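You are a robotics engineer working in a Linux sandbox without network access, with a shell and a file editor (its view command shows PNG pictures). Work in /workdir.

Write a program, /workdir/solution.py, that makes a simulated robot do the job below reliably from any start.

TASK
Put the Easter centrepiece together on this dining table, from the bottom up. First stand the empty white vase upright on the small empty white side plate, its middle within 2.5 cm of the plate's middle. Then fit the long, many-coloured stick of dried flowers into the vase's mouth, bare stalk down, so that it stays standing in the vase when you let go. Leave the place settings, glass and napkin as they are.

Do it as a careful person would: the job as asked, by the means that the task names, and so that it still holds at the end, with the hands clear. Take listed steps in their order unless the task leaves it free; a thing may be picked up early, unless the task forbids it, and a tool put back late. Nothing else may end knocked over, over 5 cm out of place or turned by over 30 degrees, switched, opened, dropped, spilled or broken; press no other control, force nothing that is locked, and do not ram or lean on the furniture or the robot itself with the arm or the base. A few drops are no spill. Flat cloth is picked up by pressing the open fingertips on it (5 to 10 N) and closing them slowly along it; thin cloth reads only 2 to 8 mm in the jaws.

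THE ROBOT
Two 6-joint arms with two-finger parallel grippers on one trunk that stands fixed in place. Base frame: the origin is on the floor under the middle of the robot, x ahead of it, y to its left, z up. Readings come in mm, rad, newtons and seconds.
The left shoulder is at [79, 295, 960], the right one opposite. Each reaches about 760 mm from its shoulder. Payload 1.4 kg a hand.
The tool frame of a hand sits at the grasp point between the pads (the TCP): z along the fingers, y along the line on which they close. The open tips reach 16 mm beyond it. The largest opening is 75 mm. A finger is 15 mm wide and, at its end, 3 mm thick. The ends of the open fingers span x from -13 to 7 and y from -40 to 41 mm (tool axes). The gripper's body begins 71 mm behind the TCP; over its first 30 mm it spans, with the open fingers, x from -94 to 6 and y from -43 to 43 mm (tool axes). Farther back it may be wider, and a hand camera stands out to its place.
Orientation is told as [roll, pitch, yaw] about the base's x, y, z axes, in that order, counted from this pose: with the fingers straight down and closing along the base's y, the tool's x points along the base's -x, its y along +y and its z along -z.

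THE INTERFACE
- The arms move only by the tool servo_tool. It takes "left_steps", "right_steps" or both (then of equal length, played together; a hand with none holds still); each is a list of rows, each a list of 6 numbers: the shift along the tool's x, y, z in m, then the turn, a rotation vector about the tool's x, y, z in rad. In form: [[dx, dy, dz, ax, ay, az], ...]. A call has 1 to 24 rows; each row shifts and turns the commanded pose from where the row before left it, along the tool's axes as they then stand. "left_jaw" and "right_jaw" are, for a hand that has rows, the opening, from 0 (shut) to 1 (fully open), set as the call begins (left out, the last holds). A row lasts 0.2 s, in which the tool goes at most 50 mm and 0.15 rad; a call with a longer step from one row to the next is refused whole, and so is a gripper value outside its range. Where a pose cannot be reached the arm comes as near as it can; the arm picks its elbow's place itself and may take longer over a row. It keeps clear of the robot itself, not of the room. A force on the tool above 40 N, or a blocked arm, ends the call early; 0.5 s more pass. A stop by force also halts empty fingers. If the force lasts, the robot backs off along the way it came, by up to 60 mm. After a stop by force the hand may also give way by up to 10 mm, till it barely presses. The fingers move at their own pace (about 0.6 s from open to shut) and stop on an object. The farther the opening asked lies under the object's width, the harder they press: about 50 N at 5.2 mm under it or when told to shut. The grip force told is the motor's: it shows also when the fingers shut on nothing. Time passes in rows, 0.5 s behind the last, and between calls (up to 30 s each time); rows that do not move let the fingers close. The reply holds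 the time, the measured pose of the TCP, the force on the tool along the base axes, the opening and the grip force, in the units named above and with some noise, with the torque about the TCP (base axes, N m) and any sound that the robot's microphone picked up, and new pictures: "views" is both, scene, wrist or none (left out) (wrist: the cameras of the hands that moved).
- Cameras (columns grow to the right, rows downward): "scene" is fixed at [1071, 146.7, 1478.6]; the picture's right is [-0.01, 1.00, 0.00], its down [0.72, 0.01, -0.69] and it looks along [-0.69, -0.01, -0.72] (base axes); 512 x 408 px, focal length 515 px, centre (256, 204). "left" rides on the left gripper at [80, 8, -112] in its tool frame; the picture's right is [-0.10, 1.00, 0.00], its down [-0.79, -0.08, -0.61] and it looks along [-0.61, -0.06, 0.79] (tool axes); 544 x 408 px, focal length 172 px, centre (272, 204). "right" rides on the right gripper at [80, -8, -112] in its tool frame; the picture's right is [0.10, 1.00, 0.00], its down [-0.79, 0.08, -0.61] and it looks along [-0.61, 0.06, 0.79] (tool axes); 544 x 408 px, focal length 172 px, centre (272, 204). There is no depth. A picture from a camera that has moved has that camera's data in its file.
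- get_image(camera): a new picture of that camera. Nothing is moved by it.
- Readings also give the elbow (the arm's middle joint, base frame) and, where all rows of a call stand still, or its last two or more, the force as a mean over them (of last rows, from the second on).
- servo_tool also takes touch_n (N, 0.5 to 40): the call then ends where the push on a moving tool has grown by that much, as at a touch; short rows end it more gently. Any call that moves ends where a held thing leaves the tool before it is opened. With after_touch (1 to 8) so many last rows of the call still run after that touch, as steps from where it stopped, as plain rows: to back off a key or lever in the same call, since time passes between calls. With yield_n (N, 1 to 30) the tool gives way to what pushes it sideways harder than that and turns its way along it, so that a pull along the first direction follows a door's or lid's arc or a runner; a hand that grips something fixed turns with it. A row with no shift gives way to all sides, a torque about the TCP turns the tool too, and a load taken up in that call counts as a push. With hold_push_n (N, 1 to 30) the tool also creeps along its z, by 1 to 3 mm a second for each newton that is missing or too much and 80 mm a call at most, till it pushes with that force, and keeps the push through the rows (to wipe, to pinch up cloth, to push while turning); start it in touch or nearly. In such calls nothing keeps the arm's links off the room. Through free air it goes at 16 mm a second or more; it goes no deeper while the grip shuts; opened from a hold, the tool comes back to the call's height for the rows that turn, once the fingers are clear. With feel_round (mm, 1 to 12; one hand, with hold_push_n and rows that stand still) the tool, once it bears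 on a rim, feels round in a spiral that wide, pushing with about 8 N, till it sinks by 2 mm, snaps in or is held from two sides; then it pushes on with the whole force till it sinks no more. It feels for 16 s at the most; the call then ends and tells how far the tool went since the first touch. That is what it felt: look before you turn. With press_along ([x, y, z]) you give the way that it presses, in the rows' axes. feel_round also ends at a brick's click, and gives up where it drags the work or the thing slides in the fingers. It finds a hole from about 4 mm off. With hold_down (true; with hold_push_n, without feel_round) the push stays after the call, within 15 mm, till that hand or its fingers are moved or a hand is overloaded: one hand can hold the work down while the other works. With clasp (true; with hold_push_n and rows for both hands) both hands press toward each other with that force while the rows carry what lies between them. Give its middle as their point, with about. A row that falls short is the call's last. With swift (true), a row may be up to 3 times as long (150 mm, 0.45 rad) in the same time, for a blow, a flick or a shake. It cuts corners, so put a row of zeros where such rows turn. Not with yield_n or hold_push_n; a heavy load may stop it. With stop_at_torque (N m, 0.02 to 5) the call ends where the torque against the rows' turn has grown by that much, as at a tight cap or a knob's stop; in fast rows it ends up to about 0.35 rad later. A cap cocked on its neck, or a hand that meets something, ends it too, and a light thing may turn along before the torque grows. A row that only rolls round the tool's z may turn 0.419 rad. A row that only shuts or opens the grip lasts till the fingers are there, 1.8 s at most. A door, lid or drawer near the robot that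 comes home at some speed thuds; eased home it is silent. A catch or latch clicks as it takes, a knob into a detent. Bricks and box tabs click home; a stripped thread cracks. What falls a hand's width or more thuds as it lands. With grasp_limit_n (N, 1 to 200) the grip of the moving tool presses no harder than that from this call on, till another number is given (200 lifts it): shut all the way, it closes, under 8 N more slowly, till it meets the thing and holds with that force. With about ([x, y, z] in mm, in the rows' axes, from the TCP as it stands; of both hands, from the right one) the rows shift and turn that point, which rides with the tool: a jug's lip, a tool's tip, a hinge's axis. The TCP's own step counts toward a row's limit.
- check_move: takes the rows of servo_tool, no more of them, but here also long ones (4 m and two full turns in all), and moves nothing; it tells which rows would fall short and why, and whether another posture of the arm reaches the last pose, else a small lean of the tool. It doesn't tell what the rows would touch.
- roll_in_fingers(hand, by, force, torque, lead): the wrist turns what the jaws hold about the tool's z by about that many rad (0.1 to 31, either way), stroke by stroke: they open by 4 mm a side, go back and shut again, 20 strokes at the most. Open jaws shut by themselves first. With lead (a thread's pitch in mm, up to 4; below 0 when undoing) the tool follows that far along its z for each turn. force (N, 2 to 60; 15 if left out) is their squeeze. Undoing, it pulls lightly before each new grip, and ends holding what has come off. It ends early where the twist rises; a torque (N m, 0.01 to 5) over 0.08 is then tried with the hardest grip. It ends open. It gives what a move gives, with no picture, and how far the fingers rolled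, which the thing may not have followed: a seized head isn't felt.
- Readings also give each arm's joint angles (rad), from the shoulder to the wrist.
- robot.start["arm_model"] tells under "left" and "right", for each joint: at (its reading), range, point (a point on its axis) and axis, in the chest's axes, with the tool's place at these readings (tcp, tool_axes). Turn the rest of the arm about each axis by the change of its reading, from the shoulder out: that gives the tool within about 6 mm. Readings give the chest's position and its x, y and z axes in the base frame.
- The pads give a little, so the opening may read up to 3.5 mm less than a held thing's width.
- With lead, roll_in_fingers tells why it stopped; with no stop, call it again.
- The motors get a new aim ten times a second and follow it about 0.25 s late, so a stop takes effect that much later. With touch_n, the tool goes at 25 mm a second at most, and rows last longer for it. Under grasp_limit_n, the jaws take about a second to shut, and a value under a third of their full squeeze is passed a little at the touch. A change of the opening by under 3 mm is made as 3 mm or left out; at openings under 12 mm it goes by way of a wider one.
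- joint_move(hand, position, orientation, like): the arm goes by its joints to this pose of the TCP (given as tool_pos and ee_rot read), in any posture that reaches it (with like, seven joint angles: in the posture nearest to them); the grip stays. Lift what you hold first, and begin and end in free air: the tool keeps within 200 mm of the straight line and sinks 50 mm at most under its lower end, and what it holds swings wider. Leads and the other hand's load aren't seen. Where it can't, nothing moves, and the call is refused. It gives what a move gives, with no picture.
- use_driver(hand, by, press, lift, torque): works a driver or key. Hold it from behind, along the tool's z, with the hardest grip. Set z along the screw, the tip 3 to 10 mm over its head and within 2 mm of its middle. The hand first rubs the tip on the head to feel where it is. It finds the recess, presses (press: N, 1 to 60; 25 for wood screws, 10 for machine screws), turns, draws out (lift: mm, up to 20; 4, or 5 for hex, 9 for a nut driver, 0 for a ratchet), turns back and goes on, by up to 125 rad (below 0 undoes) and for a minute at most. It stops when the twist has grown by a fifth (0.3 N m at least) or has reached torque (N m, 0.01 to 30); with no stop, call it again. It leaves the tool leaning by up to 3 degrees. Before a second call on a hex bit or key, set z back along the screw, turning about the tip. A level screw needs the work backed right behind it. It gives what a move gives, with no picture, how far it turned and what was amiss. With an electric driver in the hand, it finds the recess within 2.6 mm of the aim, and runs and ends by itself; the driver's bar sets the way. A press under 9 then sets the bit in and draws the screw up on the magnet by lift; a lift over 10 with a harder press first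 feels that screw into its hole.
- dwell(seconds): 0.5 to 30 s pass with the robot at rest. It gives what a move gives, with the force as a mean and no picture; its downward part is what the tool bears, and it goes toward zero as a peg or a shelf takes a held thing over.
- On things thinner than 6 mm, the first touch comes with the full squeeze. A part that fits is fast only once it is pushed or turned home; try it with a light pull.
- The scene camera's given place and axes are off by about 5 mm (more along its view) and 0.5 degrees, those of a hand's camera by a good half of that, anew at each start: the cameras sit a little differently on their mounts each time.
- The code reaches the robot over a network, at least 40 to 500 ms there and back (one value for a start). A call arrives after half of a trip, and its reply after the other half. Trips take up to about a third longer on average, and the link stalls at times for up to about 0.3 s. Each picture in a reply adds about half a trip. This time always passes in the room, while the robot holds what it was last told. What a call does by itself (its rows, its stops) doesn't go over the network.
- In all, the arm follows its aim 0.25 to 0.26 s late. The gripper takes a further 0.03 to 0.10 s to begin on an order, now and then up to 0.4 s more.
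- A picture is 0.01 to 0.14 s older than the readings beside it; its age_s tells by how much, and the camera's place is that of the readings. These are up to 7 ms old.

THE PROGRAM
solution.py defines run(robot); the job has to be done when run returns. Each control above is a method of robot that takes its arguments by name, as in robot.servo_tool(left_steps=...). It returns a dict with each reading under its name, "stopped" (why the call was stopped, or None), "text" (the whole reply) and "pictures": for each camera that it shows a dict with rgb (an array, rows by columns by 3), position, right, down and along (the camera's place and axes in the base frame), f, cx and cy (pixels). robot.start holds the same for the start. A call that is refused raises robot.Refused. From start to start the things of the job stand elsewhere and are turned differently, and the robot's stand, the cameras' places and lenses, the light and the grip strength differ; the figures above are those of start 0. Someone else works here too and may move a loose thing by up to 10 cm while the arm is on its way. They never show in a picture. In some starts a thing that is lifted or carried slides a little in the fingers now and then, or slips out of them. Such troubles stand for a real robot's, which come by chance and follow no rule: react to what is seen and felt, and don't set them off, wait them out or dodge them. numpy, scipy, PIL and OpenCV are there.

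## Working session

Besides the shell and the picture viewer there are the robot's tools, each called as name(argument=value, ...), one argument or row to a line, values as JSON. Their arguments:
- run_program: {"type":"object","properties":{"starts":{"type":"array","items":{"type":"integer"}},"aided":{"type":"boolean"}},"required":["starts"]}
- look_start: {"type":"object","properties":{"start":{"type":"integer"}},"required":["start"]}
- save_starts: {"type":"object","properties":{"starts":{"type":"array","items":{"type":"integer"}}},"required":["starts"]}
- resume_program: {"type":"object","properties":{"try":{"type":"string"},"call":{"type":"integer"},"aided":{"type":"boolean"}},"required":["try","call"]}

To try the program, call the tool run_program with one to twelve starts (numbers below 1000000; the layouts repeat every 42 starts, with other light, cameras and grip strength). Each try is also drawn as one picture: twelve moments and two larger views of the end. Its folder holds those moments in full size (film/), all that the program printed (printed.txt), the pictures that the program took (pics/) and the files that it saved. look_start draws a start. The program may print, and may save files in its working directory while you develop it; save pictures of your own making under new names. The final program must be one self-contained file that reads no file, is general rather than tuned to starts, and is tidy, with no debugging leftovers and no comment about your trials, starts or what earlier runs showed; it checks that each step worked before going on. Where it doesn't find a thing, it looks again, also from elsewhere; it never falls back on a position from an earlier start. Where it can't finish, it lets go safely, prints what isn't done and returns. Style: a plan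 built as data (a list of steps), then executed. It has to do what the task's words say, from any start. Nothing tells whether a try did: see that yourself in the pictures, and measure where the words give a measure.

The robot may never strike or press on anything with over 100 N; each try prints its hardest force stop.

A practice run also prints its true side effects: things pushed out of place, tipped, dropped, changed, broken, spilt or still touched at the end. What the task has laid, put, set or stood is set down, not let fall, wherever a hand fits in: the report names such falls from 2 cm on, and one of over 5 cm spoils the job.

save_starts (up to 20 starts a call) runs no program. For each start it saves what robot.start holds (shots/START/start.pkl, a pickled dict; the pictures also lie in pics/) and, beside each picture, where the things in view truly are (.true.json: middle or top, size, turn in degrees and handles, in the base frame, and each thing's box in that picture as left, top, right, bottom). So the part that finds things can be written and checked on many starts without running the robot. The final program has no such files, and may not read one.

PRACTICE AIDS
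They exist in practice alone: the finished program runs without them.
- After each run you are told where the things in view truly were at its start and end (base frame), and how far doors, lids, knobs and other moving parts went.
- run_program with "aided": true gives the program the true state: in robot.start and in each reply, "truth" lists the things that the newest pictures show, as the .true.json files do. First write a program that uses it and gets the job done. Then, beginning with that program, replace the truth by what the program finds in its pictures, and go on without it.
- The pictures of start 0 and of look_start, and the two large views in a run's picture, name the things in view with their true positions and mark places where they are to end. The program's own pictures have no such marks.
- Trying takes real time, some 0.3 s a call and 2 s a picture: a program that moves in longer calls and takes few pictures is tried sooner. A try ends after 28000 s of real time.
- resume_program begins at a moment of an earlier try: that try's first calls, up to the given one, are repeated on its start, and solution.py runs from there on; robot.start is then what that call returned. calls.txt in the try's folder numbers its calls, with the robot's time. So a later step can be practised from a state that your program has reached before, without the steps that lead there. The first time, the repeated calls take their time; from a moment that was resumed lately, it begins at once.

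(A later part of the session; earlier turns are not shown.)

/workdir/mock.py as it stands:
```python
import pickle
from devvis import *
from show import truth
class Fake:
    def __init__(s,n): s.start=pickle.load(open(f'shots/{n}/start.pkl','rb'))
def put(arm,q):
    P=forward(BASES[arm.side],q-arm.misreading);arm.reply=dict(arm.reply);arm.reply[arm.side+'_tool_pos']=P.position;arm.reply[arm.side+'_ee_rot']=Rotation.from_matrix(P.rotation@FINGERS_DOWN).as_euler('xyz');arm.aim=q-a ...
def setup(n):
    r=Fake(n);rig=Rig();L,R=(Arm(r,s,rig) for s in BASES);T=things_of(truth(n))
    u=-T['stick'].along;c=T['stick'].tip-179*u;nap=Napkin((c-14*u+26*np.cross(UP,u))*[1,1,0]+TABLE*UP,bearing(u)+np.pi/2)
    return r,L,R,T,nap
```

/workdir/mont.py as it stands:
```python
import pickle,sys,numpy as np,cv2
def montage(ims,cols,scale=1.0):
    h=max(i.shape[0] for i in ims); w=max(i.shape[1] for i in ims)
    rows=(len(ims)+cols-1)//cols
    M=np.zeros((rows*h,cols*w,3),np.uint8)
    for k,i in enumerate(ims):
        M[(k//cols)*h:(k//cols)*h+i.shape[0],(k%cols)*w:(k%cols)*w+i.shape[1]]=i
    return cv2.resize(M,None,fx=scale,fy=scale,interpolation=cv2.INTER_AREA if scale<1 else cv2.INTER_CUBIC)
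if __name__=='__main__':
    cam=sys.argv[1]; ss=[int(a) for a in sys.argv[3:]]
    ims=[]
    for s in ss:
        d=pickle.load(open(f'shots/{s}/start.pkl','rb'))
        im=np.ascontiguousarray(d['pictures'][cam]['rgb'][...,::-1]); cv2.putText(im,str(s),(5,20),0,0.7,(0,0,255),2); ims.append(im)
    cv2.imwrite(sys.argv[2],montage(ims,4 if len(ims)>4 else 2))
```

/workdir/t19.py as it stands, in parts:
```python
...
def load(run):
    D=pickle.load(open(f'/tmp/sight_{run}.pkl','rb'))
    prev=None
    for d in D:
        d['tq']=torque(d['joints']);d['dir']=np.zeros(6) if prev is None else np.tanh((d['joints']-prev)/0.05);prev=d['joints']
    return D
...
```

```bash
cd /workdir && cat src/d_rig.py dev.py sm.sh build.sh t29.py
```

```text
# --------------------------------------------------------------- calibration

CAMERAS = ("scene", "left", "right")
# A camera's errors: its arm's six joint readings, the arm's place, the turn and the shift of its mount.
JOINTS, ARM_SHIFT, MOUNT_TURN, MOUNT_SHIFT, ERRORS = slice(0, 6), slice(6, 9), slice(9, 12), slice(12, 15), 15
HAND_ERRORS = np.r_[np.radians([0.8, 1.5, 2.5, 4.5, 2.5, 3.0]), 4, 4, 4, 0.004, 0.004, 0.004, 2.2, 2.2, 2.2]
SCENE_ERRORS = np.r_[HAND_ERRORS[:9], 0.008, 0.008, 0.008, 4, 4, 8]
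DRIFT = np.r_[np.radians([0.2, 0.2, 0.3, 0.3, 0.2, 0.2]), 2.5, 2.5, 2.5, np.zeros(6)]  # while the joints move by 1 rad

# What is known of a kind of thing: how to rate it, how numbers place it on the table, its landmarks,
# the least rating that counts as a sighting, and how loosely a sighting places the landmarks.
Kind = namedtuple("Kind", "fit placed numbers marks least looseness")
KINDS = {
    "vase": Kind(vase_fit, lambda x, vase: Vase(vector(x[..., 0], x[..., 1], vase.foot[2]), vase.axis),
                 lambda vase: vase.foot[:2],
                 lambda vase: np.stack([vase.foot, vase.foot + VASE_HEIGHT * vase.axis], -2), 0.4, 1.0),
    "plate": Kind(plate_fit, lambda x, plate: vector(x[..., 0], x[..., 1], TABLE), lambda plate: plate[:2],
                  lambda plate: (plate + PLATE_HEIGHT * UP)[..., None, :], 0.5, 1.0),
    "stick": Kind(stick_fit, lambda x, stick: lying_stick(x),
                  lambda stick: np.r_[(stick.tip + STICK_BALANCE * stick.along)[:2], bearing(stick.along)],
                  lambda stick: np.stack([stick.tip + s * stick.along for s in (90, 280)], -2), 0.28, 2.5)}
Sighting = namedtuple("Sighting", "view name marks rating")


def sight(view, name, thing):
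    """Where a thing's landmarks lie before the camera, from this picture alone."""
    kind = KINDS[name]
    marks = kind.marks(thing)
    centre, (position,), (axes,) = marks.mean(0), *view.eye
    reach = length(centre - position)
    turned = swing(axes[2], unit(centre - position)) @ axes.T
    spread = np.array([0.02, 0.02, 0.02, 3 * reach / view.focal, 3 * reach / view.focal, 0.03 * reach])

    def eyes(x):
        rotation = spin(x[:, :3])
        return Eye(centre + rotation @ (position - centre) + x[:, 3:] @ turned.T, axes @ rotation.transpose(0, 2, 1))

    def score(x, progress):
        return kind.fit(view, eyes(x), thing, blur_at(progress, 3)) - 0.004 * ((x / spread) ** 2).sum(1)

    x, rating = maximise(score, np.zeros(6), spread, rounds=12, samples=160)
    return Sighting(view, name, in_camera(eyes(x[None]), marks[None])[0], rating)


class Rig:
    """A running estimate of the errors in the joint readings and the cameras' mounts."""

    def __init__(self):
        self.errors = np.zeros(len(CAMERAS) * ERRORS)
        self.covariance = np.diag(np.r_[SCENE_ERRORS, np.zeros(2 * ERRORS)] ** 2)
        self.postures = {}

    @staticmethod
    def part(camera):
        return np.arange(ERRORS) + ERRORS * CAMERAS.index(camera)

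    def errors_of(self, camera):
        return self.errors[self.part(camera)]

    def doubt(self, side, joints):
        """Widens the estimate for an arm that has moved. The joints' errors turn the tool but hardly shift it."""
        sizes = DRIFT * np.sqrt(length(joints - self.postures[side])) if side in self.postures else HAND_ERRORS
        places = forward(BASES[side], joints + np.vstack([np.zeros(6), 1e-3 * np.eye(6)])).position
        effects = np.eye(ERRORS)
        effects[ARM_SHIFT, JOINTS] = (places[0] - places[1:]).T / 1e-3
        self.covariance[np.ix_(self.part(side), self.part(side))] += (effects * sizes ** 2) @ effects.T
        self.postures[side] = joints

    def shift(self, side, offset):
        """Corrects an arm's place, in a way that later pictures can undo."""
        part = self.part(side)[ARM_SHIFT]
        self.errors[part] += offset
        self.covariance[np.ix_(part, part)] += np.outer(offset, offset) / 2

    @staticmethod
    def eyes(view, errors):
        position, axes = view.told
        if view.camera in BASES:
            read = forward(BASES[view.camera], view.joints)
            true = forward(BASES[view.camera] + errors[:, ARM_SHIFT], view.joints + errors[:, JOINTS])
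            change = true.rotation @ read.rotation.T
            position, axes = true.position + change @ (position[0] - read.position), axes @ change.transpose(0, 2, 1)
        return Eye(position + (errors[:, None, MOUNT_SHIFT] @ axes)[:, 0], spin(errors[:, MOUNT_TURN]) @ axes)

    def place(self, views):
        for view in views:
            view.eye = self.eyes(view, self.errors_of(view.camera)[None])

    def align(self, view, things):
        """Moves a hand's camera, as far as its joints are in doubt, until it shows the things where they are."""
        part = self.part(view.camera)
        doubt = np.linalg.cholesky(self.covariance[np.ix_(part, part)])[:, :ARM_SHIFT.stop]

        def eyes(z):
            return self.eyes(view, self.errors[part] + z @ doubt.T)

        def score(z, progress):
            eye, blur = eyes(z), blur_at(progress, 8)
            return sum(KINDS[name].fit(view, eye, thing, blur) for name, thing in things.items()) - 0.01 * dot(z, z)[:, 0]

        view.eye = eyes(maximise(score, np.zeros(9), np.full(9, 1.3), rounds=16, samples=400)[0][None])

    def learn(self, sightings, things):
        """Takes in what was seen at one moment; gives the things as all its pictures together place them."""
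        names = sorted({s.name for s in sightings})
        numbers = [KINDS[name].numbers(things[name]) for name in names]
        count = self.errors.size
        ends = count + np.cumsum([len(n) for n in numbers])
        known = np.pad(np.linalg.inv(self.covariance), (0, ends[-1] - count)) + 1e-6 * np.eye(ends[-1])

        def placed(x, name):
            k = names.index(name)
            return KINDS[name].placed(x[..., ends[k] - len(numbers[k]):ends[k]], things[name])

        def misses(x, s):
            local = in_camera(self.eyes(s.view, x[:, self.part(s.view.camera)]), KINDS[s.name].marks(placed(x, s.name)))
            ray, reach = unit(s.marks), length(s.marks)[:, None]
            deep = dot(local - s.marks, ray)
            return ((local - s.marks - deep * ray) / np.hypot(0.5 * reach / s.view.focal, 0.8)
                    + deep * ray / np.hypot(0.012 * reach, 1.5)).reshape(len(x), -1) / KINDS[s.name].looseness

        x = before = np.concatenate([self.errors, *numbers])
        for tolerance in (30, 15, 8, 4, 3, 3):
            information, pull = known.copy(), known @ (before - x)
            for s in sightings:
                miss = misses(x + np.vstack([0 * x, 1e-4 * np.eye(len(x))]), s)
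                slope, trust = (miss[1:] - miss[0]) / 1e-4, 1 / (1 + (miss[0] @ miss[0]) / tolerance ** 2)
                information, pull = information + trust * slope @ slope.T, pull - trust * slope @ miss[0]
            x = x + np.linalg.solve(information, pull)
        self.errors, self.covariance = x[:count], np.linalg.inv(information)[:count, :count]
        self.last = [(s.view.camera[0] + s.name[0], round(s.rating, 2), np.round(misses(x[None], s)[0], 1).tolist()) for s in sightings]
        return {name: placed(x, name) for name in names}
"""dev wrapper: logs against truth when aided"""
import sys,pickle,time;sys.path.insert(0,'/workdir')
import lib
from lib import *
from devvis import things_of
LOG=[];f0=lambda v:np.round(np.asarray(v,float)).astype(int).tolist()
out=open('dev.txt','w')
def say(*a):
    print(*a,file=out);out.flush()
class Spy:
    def __init__(s,r): s.r=r;s.start=r.start;s.Refused=r.Refused;s.n=0;s.last=r.start
    def servo_tool(s,**k):
        rep=s.r.servo_tool(**k);s.n+=1;s.last=rep
        LOG.append((s.n,{a:b for a,b in k.items()},{a:b for a,b in rep.items() if a not in('pictures',)}))
        return rep
def hook(name,after):
    f=getattr(Job,name)
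    def g(job,*a,**k):
        t0=time.process_time();r=f(job,*a,**k);after(job,name,time.process_time()-t0);return r
    g.__name__=name;setattr(Job,name,g)
    for goal in PLAN:
        goal.steps[:]=[g if s is f else s for s in goal.steps]
def tr(job): return job.robot.last.get('truth') or []
def one(job,n):
    l=[t for t in tr(job) if t['name']==n and 'centre' in t];return l[0] if l else None
def centre(n,t): return t.foot+60*t.axis if n=='vase' else t.tip+179*t.along if n=='stick' else t+8*UP
NAMES={'vase':'vase','plate':'side plate','stick':'dried flower palm'}
def head(job): return f"#{job.robot.n} t={job.robot.last['clock']:.0f}"
def looked(job,name,dt):
    o=[]
    for n in sorted(job.seen):
        t=one(job,NAMES[n]);c=centre(n,job.things[n]);o.append(f"{n} {max(job.ratings[n])} {f0(c)}"+(f" err {f0(c-t['centre'])}" if t else '')+(f" tilt {np.degrees(np.arccos(job.things[n].axis[2])):.0f}/{t and t['tilt']}" if n=='vase' and c[2]>821 else ''))
    say(head(job),f'look {dt:.1f}s',' | '.join(o),'MISSING '+str({k:v for k,v in job.ratings.items() if k not in job.seen}) if set(job.ratings)-job.seen else '')
    say('      ',[(a,b,round(float(np.linalg.norm(c)),1)) for a,b,c in getattr(job.rig,'last',[])],'L',np.round(np.degrees(job.rig.errors_of('left')[:6]),1).tolist(),f0(job.rig.errors_of('left')[6:9]))
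def heldf(job,name,dt):
    n=job.holding;th=carried(job.arm.pose,job.held);t=one(job,NAMES[n]);c=centre(n,th)
    say('       HELD',*locate_held.last,('depth %.0f'%(120+job.held[0]@job.held[1]) if n=='vase' else 's %.0f'%-(job.held[0]@job.held[1])),'w',job.arm.read('width'),'tilt %.0f'%np.degrees(np.arccos(th[1][2])),f0(c),(f"err {f0(c-t['centre'])} {t.get('tilt')} {t.get('foot_top_z')}" if t else ''))
def stepped(job,name,dt):
    a=job.arm
    say(head(job),name,f'{dt:.1f}s',*((a.side,'tcp',f0(a.pose.position),'miss',f0(a.miss()),'q',np.round(a.joints,2).tolist(),'w',a.read('width'),'g',a.read('finger_force'),'F',a.read('contact_force')) if a else ()))
    if name=='approach': say('       hold',f0(job.held[0]),np.round(job.held[1],2).tolist(),'tilt %.0f'%np.degrees(np.arccos(-a.pose.rotation[2,2])))
def surveyed(job,name,dt):
    t=one(job,'folded daffodil napkin');b,r,o=getattr(locate_napkin,'last',(np.zeros(3),0,[]));say(head(job),'survey',f0(b[:2]),f0(np.degrees(b[2])),round(r,2),np.round(o,2),t and t['centre'],[f0(a.pose.position) for a in job.arms.values()])
import copy
LOOKS=[]
_look=Job.look
def look(job):
    before=dict(n=job.robot.n+1,errors=job.rig.errors.copy(),cov=job.rig.covariance.copy(),things=dict(job.things),seen=set(job.seen),holding=job.holding,held=job.held,side=job.arm and job.arm.side,calibrated=set(job.calibrated))
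    _look(job)
    rep=job.robot.last
    before.update(reply={k:v for k,v in rep.items() if k!='pictures'},shots={c:{k:(cv2.imencode('.png',np.asarray(v))[1] if k=='rgb' else v) for k,v in sh.items()} for c,sh in rep['pictures'].items()},errors2=job.rig.errors.copy(),things2=dict(job.things))
    LOOKS.append(before)
Job.look=look
hook('look',looked);hook('check_hold',heldf);hook('survey',surveyed)
for n in ('approach','close_on','release','back_out','lift_vase','carry_vase','lift_stick','raise_stick_over_vase'): hook(n,stepped)
_init=Setback.__init__
def init(s,*a): _init(s,*a);say('   SETBACK',*a)
Setback.__init__=init
def run(robot):
    try: lib.run(Spy(robot))
    finally: pickle.dump(LOG,open('log.pkl','wb'));pickle.dump(LOOKS,open('looks.pkl','wb'))
#!/bin/sh
# short view of a run's log
for r in "$@"; do echo "=== $r"; grep -v "^       \[" runs/$r/dev.txt | sed -e 's/ look [0-9.]*s/ L/' -e 's/ [0-9.]*s left/ l/' -e 's/ [0-9.]*s right/ R/' -e 's/, /,/g' | cut -c1-230; done
#!/bin/sh
cd /workdir; cat src/[a-z]_*.py > lib.py
import sys,time
from lk import *
def mockjob(n):
    r,L,R,T,nap=setup(n);job=Job(Frozen(r.start));job.take_pictures();job.things=dict(T,napkin=nap)
    targets=np.vstack([np.atleast_2d(KINDS[name].marks(thing) if name in KINDS else thing.fold + 80 * UP) for name, thing in job.things.items()])
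    for a in job.arms.values():
        q=plan_post(job.room(a),targets,np.array(r.start['pictures']['scene']['position']),[])
        if q is not None: put(a,q)
    return job
if __name__=='__main__':
  for n in map(int,sys.argv[1:]):
    job=mockjob(n);o=[]
    for a in job.arms.values():
        m,held,yaw=plan_pinch(job.room(a,vase=None),job.things['vase'],job.spot())
        if np.isfinite(m): o.append(f'vase {a.side} {m:.0f} side {-np.sign(held.foot[1]):.0f} tilt {np.degrees(np.arccos(-held.axis[2])):.0f} yaw {np.degrees(yaw):.0f}')
    m,g,a=job.best_pick(job.things['stick'])
    if np.isfinite(m): o.append(f'stick {a.side} {m:.0f} s {g.place} along {np.round(g.held.along,2).tolist()} spin {np.degrees(g.spin):.0f}')
    else:
        st=job.things['stick'];t0=time.time();m,g,D,a=job.best_drag();o.append(f'drag {time.time()-t0:.0f}s {m:.0f} {D} '+(f'{a.side} s {g.place} along {np.round(g.held.along,2).tolist()} spin {np.degrees(g.spin):.0f}' if g else ''))
        for D in (40,80,120,160,200):
            m,g,a=job.best_pick(slid(st,D));o.append(f'\n  {D}: {m:.0f} '+(f'{a.side} s {g.place} along {np.round(g.held.along,2).tolist()} spin {np.degrees(g.spin):.0f}' if np.isfinite(m) else ''))
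        for a in job.arms.values():
            m,g,D=plan_stick_drag(job.room(a,stick=None),st,120);o.append(f'\n drag {a.side} {m:.0f} {D} '+(f's {g.place} along {np.round(g.held.along,2).tolist()} spin {np.degrees(g.spin):.0f}' if np.isfinite(m) else ''))
    print(n,*o,flush=True)
```

```bash
cd /workdir && ls runs | tr '\n' ' '; cat lk.py; cat > t30.py <<'EOF'
import pickle,sys,glob
for f in sorted(glob.glob('runs/*/log.pkl')):
    try: L=pickle.load(open(f,'rb'))
    except Exception as e: print(f,e);continue
    lim={};o=[];on=None
    for e in L:
        n,k,r=e[:3]
        for s in('left','right'):
            if s+'_steps' in k and 'grasp_limit_n' in k:
                if k['grasp_limit_n']<50 and k.get(s+'_jaw')==0: on=s;o.append(f"\n  lim{k['grasp_limit_n']} {s[0]}:")
                elif on==s: on=None
        if on: o.append(f"{r[on+'_width']}/{r[on+'_finger_force']}")
    print(f,*o)
EOF
python3 t30.py | cut -c1-420
```

```text
004_start0 005_start0 006_start0 007_start0 008_start0 009_start2 009_start48 009_start7 010_start48 010_start6 011_start0 012_start0 012_start2 012_start30 012_start6 013_start0 013_start2 013_start30 014_start2 014_start30 014_start6 import sys,glob,pickle,re
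from mock import *
from mont import montage
np.set_printoptions(precision=2,suppress=True,linewidth=190)
def looks(run): return pickle.load(open(glob.glob('runs/'+run+'*')[0]+'/looks.pkl','rb'))
def reply_of(L):
    r=dict(L['reply']);r['pictures']={c:{k:(cv2.imdecode(v,1) if k=='rgb' else v) for k,v in sh.items()} for c,sh in L['shots'].items()};return r
class Frozen:
    Refused=KeyError
    def __init__(s,r): s.start=s.last=r
    def servo_tool(s,**k): return s.start
def job_at(L):
    job=Job(Frozen(reply_of(L)));job.rig.errors=L['errors'].copy();job.rig.covariance=L['cov'].copy();job.things=dict(L['things']);job.seen=set(L['seen'])
    job.holding,job.held,job.calibrated=L['holding'],L['held'],set(L['calibrated']);job.arm=job.arms.get(L['side']);return job
def tru(L,name):
    l=[t for t in L['reply'].get('truth',[]) if t['name']==name and 'centre' in t];return l[0] if l else None
def pictures(job,extra={},k=1):
    ims=[]
    for v in job.views:
        im=bgr(job.robot.start['pictures'][v.camera],k)
        draw(im,v,**{n:t for n,t in job.things.items() if n!=job.holding},k=k)
        if job.holding: draw(im,v,**{job.holding:carried(job.arm.pose,job.held)},col=(255,0,0),k=k)
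        if extra: draw(im,v,**extra,col=(0,255,0),k=k)
        ims.append(im)
    return ims
if __name__=='__main__':
    ims=[]
    for a in sys.argv[1:]:
        run,n=a.split(':');L=[l for l in looks(run) if l['n']==int(n)][0];job=job_at(L);job.look();print(a,job.ratings,tru(L,'vase'))
        ims+=pictures(job)
    cv2.imwrite('v/c.png',montage(ims,3,1.0))
runs/004_start0/log.pkl
runs/005_start0/log.pkl
runs/006_start0/log.pklTraceback (most recent call last):
  File "/workdir/t30.py", line 9, in <module>
    if s+'_steps' in k and 'grasp_limit_n' in k:
       ^^^^^^^^^^^^^^^
ValueError: The truth value of an array with more than one element is ambiguous. Use a.any() or a.all()
```

```bash
cd /workdir && sed -i "s/for f in sorted(glob.glob('runs\/\*\/log.pkl')):/for f in sorted(glob.glob('runs\/01[1-9]*\/log.pkl')+glob.glob('runs\/0[2-9]*\/log.pkl')):/" t30.py && python3 t30.py | cut -c1-420; for r in runs/00[4-9]* runs/010*; do echo $r; ls $r | tr '\n' ' '; echo; done | head -30; grep -il "broke\|snap\|crush\|spoil" runs/*/*.txt
```

```text
runs/011_start0/log.pkl 
  lim4 l: 24.6/6.8 24.6/6.5 24.6/6.2 24.6/5.7 24.6/6.8 24.6/6.7 24.6/5.7 24.6/6.1 24.6/6.7 24.6/6.6
runs/012_start0/log.pkl 
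  lim4 l: 25.7/7.2 25.4/5.9 25.4/6.5 25.4/6.6 25.4/6.4 25.4/6.5 25.4/6.7 25.4/6.0 25.4/6.2 25.4/6.1
runs/012_start2/log.pkl 
  lim4 l: 27.9/2.8 27.9/2.9 27.8/2.7 25.1/6.8 25.1/6.7 25.1/6.9 25.1/6.6 25.1/6.9 25.1/7.4 25.1/6.3
runs/012_start30/log.pkl
runs/012_start6/log.pkl 
  lim4 l: 5.1/5.9 5.1/6.2 5.1/6.6 5.1/6.9 
  lim4 l: 3.3/6.5 3.3/6.6
runs/013_start0/log.pkl
runs/013_start2/log.pkl
runs/013_start30/log.pkl
runs/014_start2/log.pkl 
  lim4 l: 27.9/2.9 27.9/2.7 27.8/2.3 27.9/2.5 28.1/3.4 
  lim4 l: 28.1/3.3 28.1/3.9 27.8/2.4 27.9/2.8 
  lim4 l: 26.8/4.1 26.8/4.5 26.8/4.4 26.8/4.0 26.8/4.5 26.8/4.1 26.8/4.4 26.8/4.3 26.8/3.9 26.8/4.0 26.8/4.4 26.8/4.3
runs/014_start30/log.pkl
runs/014_start6/log.pkl 
  lim4 l: 25.2/6.1 25.2/6.0 25.2/6.0 24.9/4.8 24.9/4.9 
  lim4 r: 25.2/5.8 25.2/5.8 25.2/5.7 
  lim4 r: 25.2/6.3 25.2/6.1 25.2/6.0 25.2/5.5 
  lim4 l: 26.1/4.0 26.1/3.8 26.1/4.1 26.1/4.1 26.1/4.1 26.1/4.3 26.1/4.3 26.1/3.7 26.1/4.0 26.1/3.9 26.1/3.7 26.1/4.3
runs/004_start0
calls.txt film film.png log.pkl pics printed.txt solution.py 
runs/005_start0
calls.txt film film.png log.pkl pics printed.txt solution.py 
runs/006_start0
calls.txt film film.png log.pkl pics printed.txt solution.py 
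runs/007_start0
calls.txt film film.png pics printed.txt solution.py 
runs/008_start0
calls.txt film film.png pics printed.txt solution.py 
runs/009_start2
calls.txt film film.png log.pkl pics printed.txt solution.py 
runs/009_start48
calls.txt film film.png log.pkl pics printed.txt solution.py 
runs/009_start7
calls.txt film film.png log.pkl pics printed.txt solution.py 
runs/010_start48
calls.txt film film.png log.pkl pics printed.txt solution.py 
runs/010_start6
calls.txt film film.png log.pkl pics printed.txt solution.py 
```

```bash
cd /workdir && for r in runs/00[4-9]* runs/010*; do echo "== $r"; grep -n "grasp_limit\|force=\|limit" $r/solution.py | head -8 | cut -c1-160; tail -n 25 $r/printed.txt | cut -c1-170 | head -25; done | head -230
```

```text
== runs/004_start0
right_ee_rot: [0.0, -0.009, 0.003]
right_contact_force: [0.4, -0.7, 1.1]
right_wrist_torque: [0.04, 0.04, 0.0]
right_width: 74.9
right_finger_force: 0.1
right_joint angles: [0.77, 0.291, 0.0, 1.496, 1.347, 1.576, 0.766]
right_elbow: [129.1, -233.0, 1212.9]
left joints allow a turn about the tool's z of: [2.269, -1.92]
chest position: [0.1, 0.1, 960.0]
chest axes: [[1.0, 0.0, 0.0], [0.0, 1.0, 0.0], [0.0, 0.0, 1.0]]
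still t=2.3 cmd[ 400.  260. 1000.] err[-2.8 -0.7  1.3] rot[ 0.1 -0.2  0.3] F[-5.9, 0.2, -2.1] w=74.9 g=0.1 stop=None
still t=3.4 cmd[ 400.  260. 1000.] err[-2.8 -0.7  1.3] rot[ 0.1 -0.2  0.3] F[-5.7, 0.9, -1.5] w=74.9 g=0.1 stop=None
still t=4.3 cmd[ 400.  260. 1000.] err[-2.8 -0.7  1.3] rot[ 0.1 -0.2  0.3] F[-4.9, 0.3, -1.8] w=74.9 g=0.0 stop=None
side t=8.0 cmd[400. 330. 930.] err[-0.3 -0.8 -1.9] rot[ 0.1  0.5 -0.3] F[5.7, 0.8, 0.5] w=74.9 g=0.1 stop=None
shut t=10.5 cmd[400. 330. 930.] err[-0.3 -1.2 -2.2] rot[ 0.1  0.6 -0.3] F[1.1, -0.1, -0.3] w=0.0 g=38.4 stop=None
front t=14.6 cmd[400. 330. 930.] err[-0.9  1.8 -1.5] rot[0.2 0.7 0.7] F[2.4, 0.3, 0.2] w=0.0 g=38.6 stop=None
pre1 t=17.1 cmd[ 560.  280. 1000.] err[-5.   0.6  2. ] rot[ 0.2  0.5 -0. ] F[-7.9, 1.1, -2.7] w=74.9 g=0.0 stop=None
pre2 t=19.1 cmd[660. 230. 960.] err[-1.5  0.7  4.2] rot[ 0.1 -0.4 -0.2] F[-13.4, 2.6, -4.1] w=74.9 g=0.0 stop=None
pre3 t=20.6 cmd[665. 223. 910.] err[1.5 0.6 8.5] rot[-0.1 -0.5 -0.2] F[-0.6, -0.2, 2.2] w=37.8 g=0.0 stop=None
still t=21.9 cmd[665. 223. 910.] err[1.5 0.7 8.7] rot[-0.1 -0.5 -0.2] F[0.4, 0.1, 1.5] w=37.8 g=0.1 stop=None
still t=22.9 cmd[665. 223. 910.] err[1.5 0.7 8.7] rot[-0.1 -0.5 -0.2] F[-0.2, 0.0, 0.9] w=37.8 g=0.0 stop=None
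up t=24.5 cmd[ 600.  230. 1000.] err[ 4.   2.3 -4.7] rot[-0.  -0.  -0.2] F[8.7, -0.9, 2.1] w=74.9 g=0.1 stop=None
over t=27.0 cmd[ 450.   70. 1000.] err[12.5 13.9  2. ] rot[-1.  -3.7  2.5] F[-6.1, 4.0, -3.0] w=74.9 g=0.2 stop=None
[{'name': 'vase', 'centre': [671.0, 272.0, 820.0], 'size': [104.0, 104.0, 120.0], 'yaw': 140.0, 'tilt': 0, 'foot_top_z': [760.0, 880.0]}, {'name': 'side plate', 'centre':
{'stopped': None, 'text': 'left hand would fall short: row 1, 2 (row 1: joint 4 at its end (1 is at the shoulder); short by 96.0 mm and 0.0 rad; no clear posture reaches 
== runs/005_start0
down t=36.9 cmd[608. 163. 850.] err[-13.1   1.5  23.6] rot[ 0.1  5.7 -0.4] F[-2.7, 0.1, -0.9] w=7.8 g=49.9 stop=stopped in row 3 (left hand): the force on the tool change
clock: 36.9
left_tool_pos: [594.9, 164.5, 873.6]
left_ee_rot: [-0.004, -0.686, -0.056]
left_contact_force: [-2.7, 0.1, -0.9]
left_wrist_torque: [-0.02, -0.19, 0.05]
left_width: 7.8
left_finger_force: 49.9
left_joint angles: [0.276, 0.717, 0.0, 1.381, 0.37, 1.705, 0.171]
left_elbow: [245.8, 246.9, 1159.1]
right_tool_pos: [249.8, -331.7, 1000.0]
right_ee_rot: [-0.006, -0.164, -0.002]
right_contact_force: [-0.4, 1.1, 0.2]
right_wrist_torque: [0.01, 0.0, -0.01]
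right_width: 74.9
right_finger_force: 0.0
right_joint angles: [-0.148, -0.284, 0.0, 1.974, 1.288, 1.553, -0.145]
right_elbow: [7.0, -292.1, 1212.9]
left joints allow a turn about the tool's z of: [2.269, -1.92]
chest position: [0.1, 0.1, 960.0]
chest axes: [[1.0, 0.0, 0.0], [0.0, 1.0, 0.0], [0.0, 0.0, 1.0]]
stopped in row 3 (left hand): the force on the tool changed by as much as was asked; the commanded pose now lies on the row's line, as far along as the tool got
still t=38.8 cmd[594.9 164.5 873.6] err[0.  0.1 0. ] rot[0. 0. 0.] F[-2.1, 1.1, -0.6] w=7.8 g=50.0 stop=None
open t=41.3 cmd[594.9 164.5 873.6] err[-0.1 -0.4 -0.1] rot[0. 0. 0.] F[-0.6, 0.0, -0.5] w=37.8 g=0.0 stop=None
up t=43.4 cmd[579.9 164.5 943.6] err[ 0.2  1.9 -9.8] rot[ 0.3  1.  -0.2] F[1.2, 0.5, -1.6] w=37.8 g=0.1 stop=None
== runs/006_start0
at t=57.2 cmd[316.2 -30.8 778. ] err[-1.2 -2.8  5.5] rot[-0.8  0.   0.5] F[-1.5, 0.2, 1.1] w=60.1 g=0.0 stop=None
 fix t=58.2 cmd[317.4 -28.  772.5] err[-1.3 -4.5  8.8] rot[-1.2 -0.1  0.4] F[-1.1, -1.4, 2.1] w=60.1 g=0.1 stop=None
    off [-0.1 -1.7  3.3]
 fix t=59.2 cmd[317.6 -26.2 769.2] err[-1.6 -5.7 11.8] rot[-1.3 -0.4  0.1] F[-3.8, 5.4, 4.4] w=60.1 g=0.1 stop=None
    off [-0.2 -1.1  3. ]
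 fix t=60.3 cmd[317.8 -25.1 766.2] err[-1.4 -7.3 14.8] rot[-1.6 -0.9 -0.2] F[-2.0, 0.7, 5.6] w=60.1 g=0.0 stop=None
    off [ 0.2 -1.6  3. ]
grip t=62.7 cmd[317.8 -25.1 766.2] err[ 1.1 -8.3 14.5] rot[-1.4 -1.5 -0.5] F[-1.5, 0.4, 4.3] w=10.5 g=50.4 stop=None
lift t=64.8 cmd[317.8 -25.1 816.2] err[-2.5  2.5 -6.1] rot[ 1.   0.2 -0.1] F[-1.5, 3.2, -1.7] w=10.5 g=50.3 stop=None
{'name': 'dried flower palm', 'centre': [394.0, 54.0, 804.0], 'size': [358.0, 32.0, 31.0], 'yaw': -136.0, 'tilt': 5, 'foot_top_z': [786.0, 822.0]}
lift2 t=67.1 cmd[317.8 -25.1 926.2] err[-0.1  2.  -7.3] rot[ 1.   0.3 -0.1] F[1.8, -3.7, -2.6] w=10.5 g=50.3 stop=None
[(array([-1. ,  0.4,  0.8,  0.7,  0.7,  0.1]), np.float64(0.20070614140132192)), (array([-1.1,  0.3,  1.5,  0.2,  0.8, -0. ]), np.float64(0.6973723856714314)), (array([-1
upright t=72.7 cmd[ 429.2  -72.  1214.6] err[-3.  -0.4  0.1] rot[ 0.6  0.2 -0.5] F[-5.1, 7.7, -7.8] w=10.5 g=50.1 stop=None
 fix t=74.0 cmd[ 432.1  -71.6 1214.5] err[-3.7 -0.9  1.2] rot[ 0.4  0.2 -0.5] F[-0.2, 0.5, 0.5] w=10.5 g=49.7 stop=None
    off [-0.8 -0.5  1.1]
 t=75.0 cmd[ 432.1  -71.6 1214.5] err[-3.7 -0.9  1.2] rot[ 0.4  0.2 -0.5] F[-0.3, -0.1, 0.4] w=10.5 g=50.5 stop=None
{'name': 'dried flower palm', 'centre': [440.0, -58.0, 1107.0], 'size': [358.0, 32.0, 31.0], 'yaw': -125.0, 'tilt': 93, 'foot_top_z': [928.0, 1286.0]}
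 t=78.2 cmd[ 422.3  -88.  1104.8] err[-0.2  0.2 -2.1] rot[ 0.4  0.5 -0.2] F[1.3, -0.6, 1.9] w=10.5 g=49.9 stop=None
{'name': 'dried flower palm', 'centre': [445.0, -57.0, 997.0], 'size': [358.0, 32.0, 31.0], 'yaw': -123.0, 'tilt': 95, 'foot_top_z': [823.0, 1172.0]} {'name': 'vase', 'ce
 t=80.7 cmd[ 405.4 -116.1 1027.7] err[-2.2 -3.8  7.5] rot[-2.1  0.1 -1.1] F[0.8, -4.8, 1.7] w=10.5 g=50.0 stop=None
{'name': 'dried flower palm', 'centre': [436.0, -79.0, 937.0], 'size': [358.0, 32.0, 31.0], 'yaw': -127.0, 'tilt': 99, 'foot_top_z': [772.0, 1103.0]} {'name': 'vase', 'ce
open t=83.4 cmd[ 405.4 -116.1 1027.7] err[-2.2 -1.1  6.9] rot[-1.5 -0.1 -0.3] F[-0.3, 2.7, -0.3] w=74.9 g=0.0 stop=None
{'name': 'dried flower palm', 'centre': [424.0, -81.0, 922.0], 'size': [358.0, 32.0, 31.0], 'yaw': -132.0, 'tilt': 98, 'foot_top_z': [761.0, 1083.0]} {'name': 'vase', 'ce
away t=87.0 cmd[ 317.6 -103.6 1043.3] err[ 0.4 -3.6 -2.1] rot[ 0.2  0.2 -0. ] F[1.5, -3.5, -0.4] w=74.9 g=0.0 stop=None
{'name': 'dried flower palm', 'centre': [424.0, -81.0, 922.0], 'size': [358.0, 32.0, 31.0], 'yaw': -132.0, 'tilt': 98, 'foot_top_z': [761.0, 1083.0]} {'name': 'vase', 'ce
== runs/007_start0
9:        L.go(L.p,jaw=0,still=8,grasp_limit_n=f,views='both',tag=f'grip {f}');print(T(L,'dried flower palm'))
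[([393.0, 48.0, 804.0], [358.0, 32.0, 31.0], -136.0, 2, [787.0, 821.0])]
down t=106.3 cmd[314.8 -33.6 783.3] err[ 0.3  0.4 -0.2] rot[ 0.4 -0.2 -0.4] F[-1.0, 3.2, 1.5] w=19.5 g=9.9 stop=None
 t=108.1 cmd[314.8 -33.6 783.3] err[0.9 0.9 0.1] rot[ 0.3 -0.2 -0.2] F[-0.1, 0.4, 1.3] w=52.3 g=0.0 stop=None
grip 16 t=113.0 cmd[314.8 -33.6 783.3] err[-0.2  0.6 -1.5] rot[ 0.2 -0.3 -0.4] F[2.3, -4.1, 0.5] w=17.2 g=14.4 stop=None
[([395.0, 45.0, 776.0], [358.0, 32.0, 31.0], -136.0, 0, [760.0, 791.0])]
 t=115.2 cmd[314.8 -33.6 783.3] err[-0.4  2.8 -1.2] rot[ 0.6  0.1 -0.3] F[-0.1, 1.3, 1.1] w=52.6 g=0.0 stop=None
grip 20 t=119.9 cmd[314.8 -33.6 783.3] err[-0.2  1.7 -1.6] rot[ 0.6 -0.1 -0.4] F[-1.5, 3.7, 1.6] w=13.7 g=16.1 stop=None
[([394.0, 46.0, 776.0], [358.0, 32.0, 31.0], -136.0, 0, [760.0, 791.0])]
 t=122.0 cmd[314.8 -33.6 783.3] err[-0.1  1.8 -1.6] rot[ 0.6 -0.1 -0.4] F[-1.4, 3.8, 0.4] w=52.3 g=0.1 stop=None
grip 25 t=126.0 cmd[314.8 -33.6 783.3] err[ 0.2  2.1 -1.3] rot[ 0.6 -0.2 -0.4] F[-1.2, 3.5, 2.0] w=10.9 g=23.8 stop=None
[([394.0, 46.0, 775.0], [358.0, 32.0, 31.0], -136.0, 2, [759.0, 792.0])]
 t=129.0 cmd[314.8 -33.6 783.3] err[ 0.2  1.9 -1.2] rot[ 0.5 -0.2 -0.4] F[0.3, -0.9, 0.6] w=52.6 g=0.0 stop=None
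grip 30 t=132.8 cmd[314.8 -33.6 783.3] err[ 0.5  2.  -1. ] rot[ 0.6 -0.3 -0.3] F[-0.6, -1.0, -0.1] w=10.9 g=27.8 stop=None
[([394.0, 46.0, 775.0], [358.0, 32.0, 31.0], -136.0, 2, [759.0, 792.0])]
 t=135.1 cmd[314.8 -33.6 783.3] err[ 0.2  1.8 -1. ] rot[ 0.6 -0.3 -0.4] F[1.3, -0.2, -0.4] w=52.6 g=0.0 stop=None
0, -0.2, 0.7]
right_mean force: [1.92, 0.57, 1.23]
right_wrist_torque: [-0.05, 0.02, -0.06]
right_width: 74.9
right_finger_force: 0.0
right_joint angles: [-0.15, -0.284, 0.0, 1.974, 1.288, 1.552, -0.145]
right_elbow: [6.0, -292.1, 1212.9]
left joints allow a turn about the tool's z of: [0.698, -3.316]
chest position: [0.1, 0.1, 960.0]
chest axes: [[1.0, 0.0, 0.0], [0.0, 1.0, 0.0], [0.0, 0.0, 1.0]]
== runs/008_start0
9:        r=L.go(L.p,jaw=0,still=8,grasp_limit_n=f,tag=f'grip {f}')
 t=82.6 cmd[314.8 -33.6 783.3] err[1.4 0.5 1.3] rot[ 0.2 -0.3 -0.4] F[-0.8, 1.2, 1.4] w=26.1 g=5.3 stop=None
 t=84.4 cmd[314.8 -33.6 783.3] err[1.4 1.2 0.8] rot[ 0.3 -0.2 -0.4] F[-1.1, 1.4, 1.9] w=52.3 g=0.0 stop=None
grip 4 t=88.4 cmd[314.8 -33.6 783.3] err[ 0.9  1.4 -1.8] rot[ 0.3 -0.2 -0.5] F[-0.6, 0.4, 0.8] w=25.4 g=6.3 stop=None
 t=90.2 cmd[314.8 -33.6 783.3] err[ 1.   1.4 -1.8] rot[ 0.3 -0.2 -0.5] F[0.0, 0.5, 1.6] w=52.3 g=0.1 stop=None
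grip 4 t=94.3 cmd[314.8 -33.6 783.3] err[ 1.   1.5 -1.7] rot[ 0.4 -0.2 -0.5] F[-0.9, 1.0, 1.9] w=25.4 g=5.5 stop=None
 t=96.1 cmd[314.8 -33.6 783.3] err[ 0.8  1.5 -1.7] rot[ 0.4 -0.2 -0.5] F[-2.2, 3.1, 1.2] w=52.3 g=0.1 stop=None
grip 2 t=100.3 cmd[314.8 -33.6 783.3] err[ 0.7  1.6 -1.7] rot[ 0.4 -0.2 -0.5] F[-0.2, 0.8, 0.2] w=28.9 g=1.9 stop=None
lift t=103.5 cmd[314.8 -33.6 833.3] err[ 0.6  3.8 -8.4] rot[ 1.6  0.4 -0.4] F[-0.7, 0.2, 0.4] w=0.0 g=0.1 stop=stopped in row 2 (left hand): the held thing left the tool;
[([378.0, 57.0, 774.0], -137.0, 64, [753.0, 795.0])]
 t=105.3 cmd[314.8 -33.6 783.3] err[ 0.8  2.1 -2. ] rot[ 0.8  0.1 -0.4] F[-1.5, 2.1, 3.4] w=0.0 g=0.1 stop=None
 t=107.3 cmd[314.8 -33.6 783.3] err[-5.5  9.8 -0.9] rot[ 2.9  1.  -0.2] F[-1.7, 1.2, 3.5] w=52.3 g=0.0 stop=None
grip 4.5 t=113.1 cmd[314.8 -33.6 783.3] err[ 0.1  2.2 -2. ] rot[ 1.1 -0.4 -0.6] F[-0.7, -0.3, 1.8] w=0.0 g=38.1 stop=None
 t=115.1 cmd[314.8 -33.6 783.3] err[-5.6  8.9 -0.7] rot[ 2.9  1.  -0.5] F[-2.1, 2.0, 3.3] w=52.3 g=0.1 stop=None
grip 2 t=120.6 cmd[314.8 -33.6 783.3] err[-0.2  2.  -2.1] rot[ 1.1 -0.3 -0.7] F[-2.5, 3.5, 2.4] w=0.0 g=39.0 stop=None
lift t=121.8 cmd[314.8 -33.6 833.3] err[  0.6   5.6 -14.5] rot[ 2.5  0.3 -0.5] F[0.5, -4.9, -2.2] w=0.0 g=38.6 stop=None
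[([370.0, 70.0, 774.0], -151.0, 64, [753.0, 795.0])]
 t=123.5 cmd[314.8 -33.6 783.3] err[ 1.6  2.  -1.9] rot[ 1.2 -0.2 -0.4] F[1.1, -2.1, 1.8] w=0.0 g=38.6 stop=None
 t=125.5 cmd[314.8 -33.6 783.3] err[-6.  11.1 -0.5] rot[ 3.6  1.2 -0.5] F[-0.6, -1.8, 3.5] w=52.6 g=0.1 stop=None
grip 5 t=131.0 cmd[314.8 -33.6 783.3] err[-0.6  3.7 -2. ] rot[ 1.7 -0.2 -0.7] F[-2.2, 4.2, 1.0] w=0.0 g=38.6 stop=None
 t=133.4 cmd[314.8 -33.6 783.3] err[-3.1  7.2 -0.6] rot[ 2.6  0.3 -0.7] F[-0.6, -1.9, 0.2] w=52.3 g=0.0 stop=None
grip 2 t=139.0 cmd[314.8 -33.6 783.3] err[-1.1  3.1 -1.4] rot[ 1.6 -0.4 -0.8] F[-0.1, -1.6, 0.0] w=0.0 g=22.4 stop=None
lift t=140.2 cmd[314.8 -33.6 833.3] err[  0.    5.7 -13.6] rot[ 2.4  0.4 -0.5] F[-0.6, 2.2, -0.9] w=0.0 g=22.4 stop=None
[([370.0, 70.0, 774.0], -151.0, 64, [753.0, 795.0])]
 t=142.0 cmd[314.8 -33.6 783.3] err[ 1.3  1.8 -2.3] rot[ 1.  -0.3 -0.5] F[-1.1, 0.0, 2.0] w=0.0 g=22.2 stop=None
 t=144.0 cmd[314.8 -33.6 783.3] err[-6.6 11.5 -0.5] rot[ 3.6  1.2 -0.6] F[-2.4, 0.0, 3.9] w=52.3 g=0.0 stop=None
== runs/009_start2
right (260, -350, 1020) (0, -15, 0) dq [-0.09  0.03 -0.28 -0.32 -0.1   0.16] dir [-1 -1  1 -1  1  1] [ 2.1 -1.3  1.3]
left (480, 200, 1020) (0, -30, 0) dq [ 0.09  0.33 -0.58  0.17  0.03  0.02] dir [-1  1 -1 -1  1  1] [1.7 0.3 0.7]
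left (600, 200, 1000) (0, -45, 0) dq [ 0.06 -0.1   0.16 -0.42 -0.22 -0.1 ] dir [ 1  1 -1 -1  1 -1] [ 0.9 -0.2  0.8]
left (680, 200, 980) (0, -60, -10) dq [-0.16 -0.47  0.49 -0.24  0.23  0.04] dir [ 1  1  1 -1 -1 -1] [-1.2 -0.9  2. ]
left (560, 50, 1000) (0, -45, -50) dq [ 0.2   0.3   0.23  0.2  -0.16 -0.11] dir [-1 -1 -1  1 -1 -1] [-0.4  1.9 -4.7]
skip (520, -50, 1020) (0, -45, -70) 0.0025445147985612947
left (450, 100, 1010) (0, -25, -90) dq [-0.04 -0.18 -0.02  0.44  0.04  0.15] dir [-1 -1 -1  1 -1 -1] [-2.   0.6  1.2]
skip (400, 50, 1000) (0, -15, -135) -0.16149853090167765
left (450, 50, 1020) (-20, -10, 30) dq [ 0.1  -0.26  0.92 -0.7  -0.16 -0.04] dir [-1 -1  1 -1  1  1] [ 0.   0.4 -2.1]
left (520, 120, 1020) (-20, -20, 30) dq [-0.02 -0.56  1.21 -0.92 -0.03  0.15] dir [ 1  1 -1 -1  1 -1] [-0.4 -0.2 -0.9]
left (480, 200, 1020) (0, -30, 0) dq [-0.01 -0.42  0.79 -0.84 -0.09  0.1 ] dir [ 1 -1  1 -1  1 -1] [ 0.2 -0.5 -0.4]
== runs/009_start48
right (260, -350, 1020) (0, -15, 0) dq [-0.07  0.   -0.22 -0.18 -0.16 -0.12] dir [-1 -1  1 -1  1  1] [ 1.3 -1.   1.1]
left (480, 200, 1020) (0, -30, 0) dq [ 0.14 -0.34  0.29 -0.13 -0.44 -0.15] dir [ 1  1 -1 -1  1 -1] [-0.8  0.1  0.9]
left (600, 200, 1000) (0, -45, 0) dq [ 0.07 -0.09 -0.36  0.1  -0.15  0.26] dir [ 1  1 -1 -1  1 -1] [ 0.8 -0.1  3. ]
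left (680, 200, 980) (0, -60, -10) dq [ 0.15 -0.04  0.15 -0.04 -0.2  -0.12] dir [ 1  1  1 -1 -1 -1] [-0.2  1.2 -0.6]
left (560, 50, 1000) (0, -45, -50) dq [ 0.02 -0.24  1.39 -0.51  0.06 -0.07] dir [-1 -1 -1  1 -1 -1] [-2.1  1.3 -5.8]
skip (520, -50, 1020) (0, -45, -70) 0.0025445147985612947
left (450, 100, 1010) (0, -25, -90) dq [ 0.02  0.13 -0.21 -3.93  0.01 -0.02] dir [-1 -1 -1  1 -1 -1] [15.9 -6.7  2.4]
skip (400, 50, 1000) (0, -15, -135) -0.16149853090167765
left (450, 50, 1020) (-20, -10, 30) dq [ 0.02  0.34  0.08 -0.1  -0.23 -0.11] dir [-1 -1  1 -1  1  1] [ 0.1 -0.6 -2.8]
left (520, 120, 1020) (-20, -20, 30) dq [-0.04  0.05 -0.04 -0.49 -0.04  0.01] dir [ 1  1 -1 -1  1 -1] [ 1.8 -1.1  0.5]
left (480, 200, 1020) (0, -30, 0) dq [-0.17  0.29 -0.11 -0.18  0.12  0.  ] dir [ 1 -1  1 -1  1 -1] [ 1.1 -1.3 -1.2]
== runs/009_start7
right (260, -350, 1020) (0, -15, 0) dq [-0.09 -0.19  0.17 -0.18 -0.05  0.07] dir [-1 -1  1 -1  1  1] [-0.1 -0.5 -0.1]
left (480, 200, 1020) (0, -30, 0) dq [-0.26  0.21 -0.34 -0.04  0.17  0.  ] dir [ 1  1 -1 -1  1 -1] [ 1.1 -1.8  0.5]
left (600, 200, 1000) (0, -45, 0) dq [-0.1  -0.07 -0.05 -0.06  0.18  0.12] dir [ 1  1 -1 -1  1 -1] [ 0.2 -0.6  1.2]
left (680, 200, 980) (0, -60, -10) dq [-0.17 -0.17  0.15 -0.26  0.24 -0.15] dir [ 1  1  1 -1 -1 -1] [ 0.  -1.1  1.5]
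left (560, 50, 1000) (0, -45, -50) dq [-0.04  0.34 -0.22  0.43  0.28  0.07] dir [-1 -1 -1  1 -1 -1] [-0.4  0.6 -2.9]
skip (520, -50, 1020) (0, -45, -70) 0.0025445147985612947
left (450, 100, 1010) (0, -25, -90) dq [ 0.01  0.33 -0.29  0.44 -0.07  0.26] dir [-1 -1 -1  1 -1 -1] [-0.9  0.2 -1.2]
skip (400, 50, 1000) (0, -15, -135) -0.16149853090167765
left (450, 50, 1020) (-20, -10, 30) dq [ 0.01  0.24  0.14 -0.3   0.17 -0.15] dir [-1 -1  1 -1  1  1] [ 1.2  0.1 -2.4]
left (520, 120, 1020) (-20, -20, 30) dq [-0.   -0.35  0.61 -0.8   0.07  0.03] dir [ 1  1 -1 -1  1 -1] [ 1.1 -0.2  0.6]
left (480, 200, 1020) (0, -30, 0) dq [-0.07  0.08  0.27 -0.41 -0.13  0.05] dir [ 1 -1  1 -1  1 -1] [ 0.6 -1.1 -1.6]
== runs/010_start48
(590, -10) (0, -45, -30) [[  2.3   2.    2.5   1.7   4.1   8.6  13.2]
 [806.1 800.8 796.3 790.5 787.9 787.4 787. ]]
(580, -10) (0, -60, -45) [[  1.4   2.7   1.2   2.5   7.1  11.7  16.2]
 [807.4 803.7 797.1 793.5 793.1 792.8 792.4]]
skip (520, -30, 900) (0, -25, -35) 0.00676397698082269
(520, -30) (0, -25, -35) [[  2.9   3.9   2.5   2.   -0.4   2.2   2.5   7.   11.2  16.3]
 [805.4 801.4 795.  789.5 782.1 779.7 775.  774.5 773.7 773.8]]
skip (520, -30, 900) (0, -25, -35) 0.00676397698082269
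skip (520, -30, 900) (20, -25, 0) -0.6570231787587568
skip (520, -30, 830) (20, -25, 0) -0.4873699201921886
skip (520, -30, 820) (20, -25, 0) -0.46982253908021904
skip (520, -30, 815) (20, -25, 0) -0.46169512895021625
skip (520, -30, 810) (20, -25, 0) -0.4540010994178715
skip (520, -30, 805) (20, -25, 0) -0.44674223388091944
skip (520, -30, 800) (20, -25, 0) -0.43992022385152496
skip (520, -30, 795) (20, -25, 0) -0.43353666704251625
skip (520, -30, 790) (20, -25, 0) -0.42759306554426646
skip (520, -30, 785) (20, -25, 0) -0.4220908240969493
skip (520, -30, 780) (20, -25, 0) -0.4170312484626891
skip (520, -30, 775) (20, -25, 0) -0.4124155439019273
(520, -30) (20, -25, 0) [[-28.7 -23.7 -18.7 -13.7  -8.7  -3.7   1.3   6.3  11.3  16.3]
 [773.8 773.8 773.8 773.8 773.8 773.8 773.8 773.8 773.8 773.8]]
skip (520, -30, 900) (20, -25, 0) -0.6570231787587568
== runs/010_start6
(590, -10) (0, -45, -30) [[  2.1   3.4   3.    3.3   3.9   8.5  13. ]
 [805.9 802.2 796.8 792.1 787.7 787.3 786.8]]
(580, -10) (0, -60, -45) [[  2.5   2.6   2.7   3.4   7.2  12.   16.6]
 [808.5 803.6 798.7 794.4 793.3 793.2 792.8]]
skip (520, -30, 900) (0, -25, -35) 0.00676397698082269
(520, -30) (0, -25, -35) [[  2.5   2.1   2.9   1.3   4.1   1.6   2.6   7.2  11.8  16.4]
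 [805.  799.6 795.4 788.8 786.6 779.1 775.1 774.7 774.3 773.9]]
skip (520, -30, 900) (0, -25, -35) 0.00676397698082269
skip (520, -30, 900) (20, -25, 0) -0.6570231787587568
skip (520, -30, 830) (20, -25, 0) -0.4873699201921886
skip (520, -30, 820) (20, -25, 0) -0.46982253908021904
skip (520, -30, 815) (20, -25, 0) -0.46169512895021625
skip (520, -30, 810) (20, -25, 0) -0.4540010994178715
skip (520, -30, 805) (20, -25, 0) -0.44674223388091944
skip (520, -30, 800) (20, -25, 0) -0.43992022385152496
skip (520, -30, 795) (20, -25, 0) -0.43353666704251625
skip (520, -30, 790) (20, -25, 0) -0.42759306554426646
skip (520, -30, 785) (20, -25, 0) -0.4220908240969493
skip (520, -30, 780) (20, -25, 0) -0.4170312484626891
skip (520, -30, 775) (20, -25, 0) -0.4124155439019273
(520, -30) (20, -25, 0) [[-28.6 -23.6 -18.6 -13.6  -8.6  -3.6   1.4   6.4  11.4  16.4]
 [773.9 773.9 773.9 773.9 773.9 773.9 773.9 773.9 773.9 773.9]]
skip (520, -30, 900) (20, -25, 0) -0.6570231787587568
```

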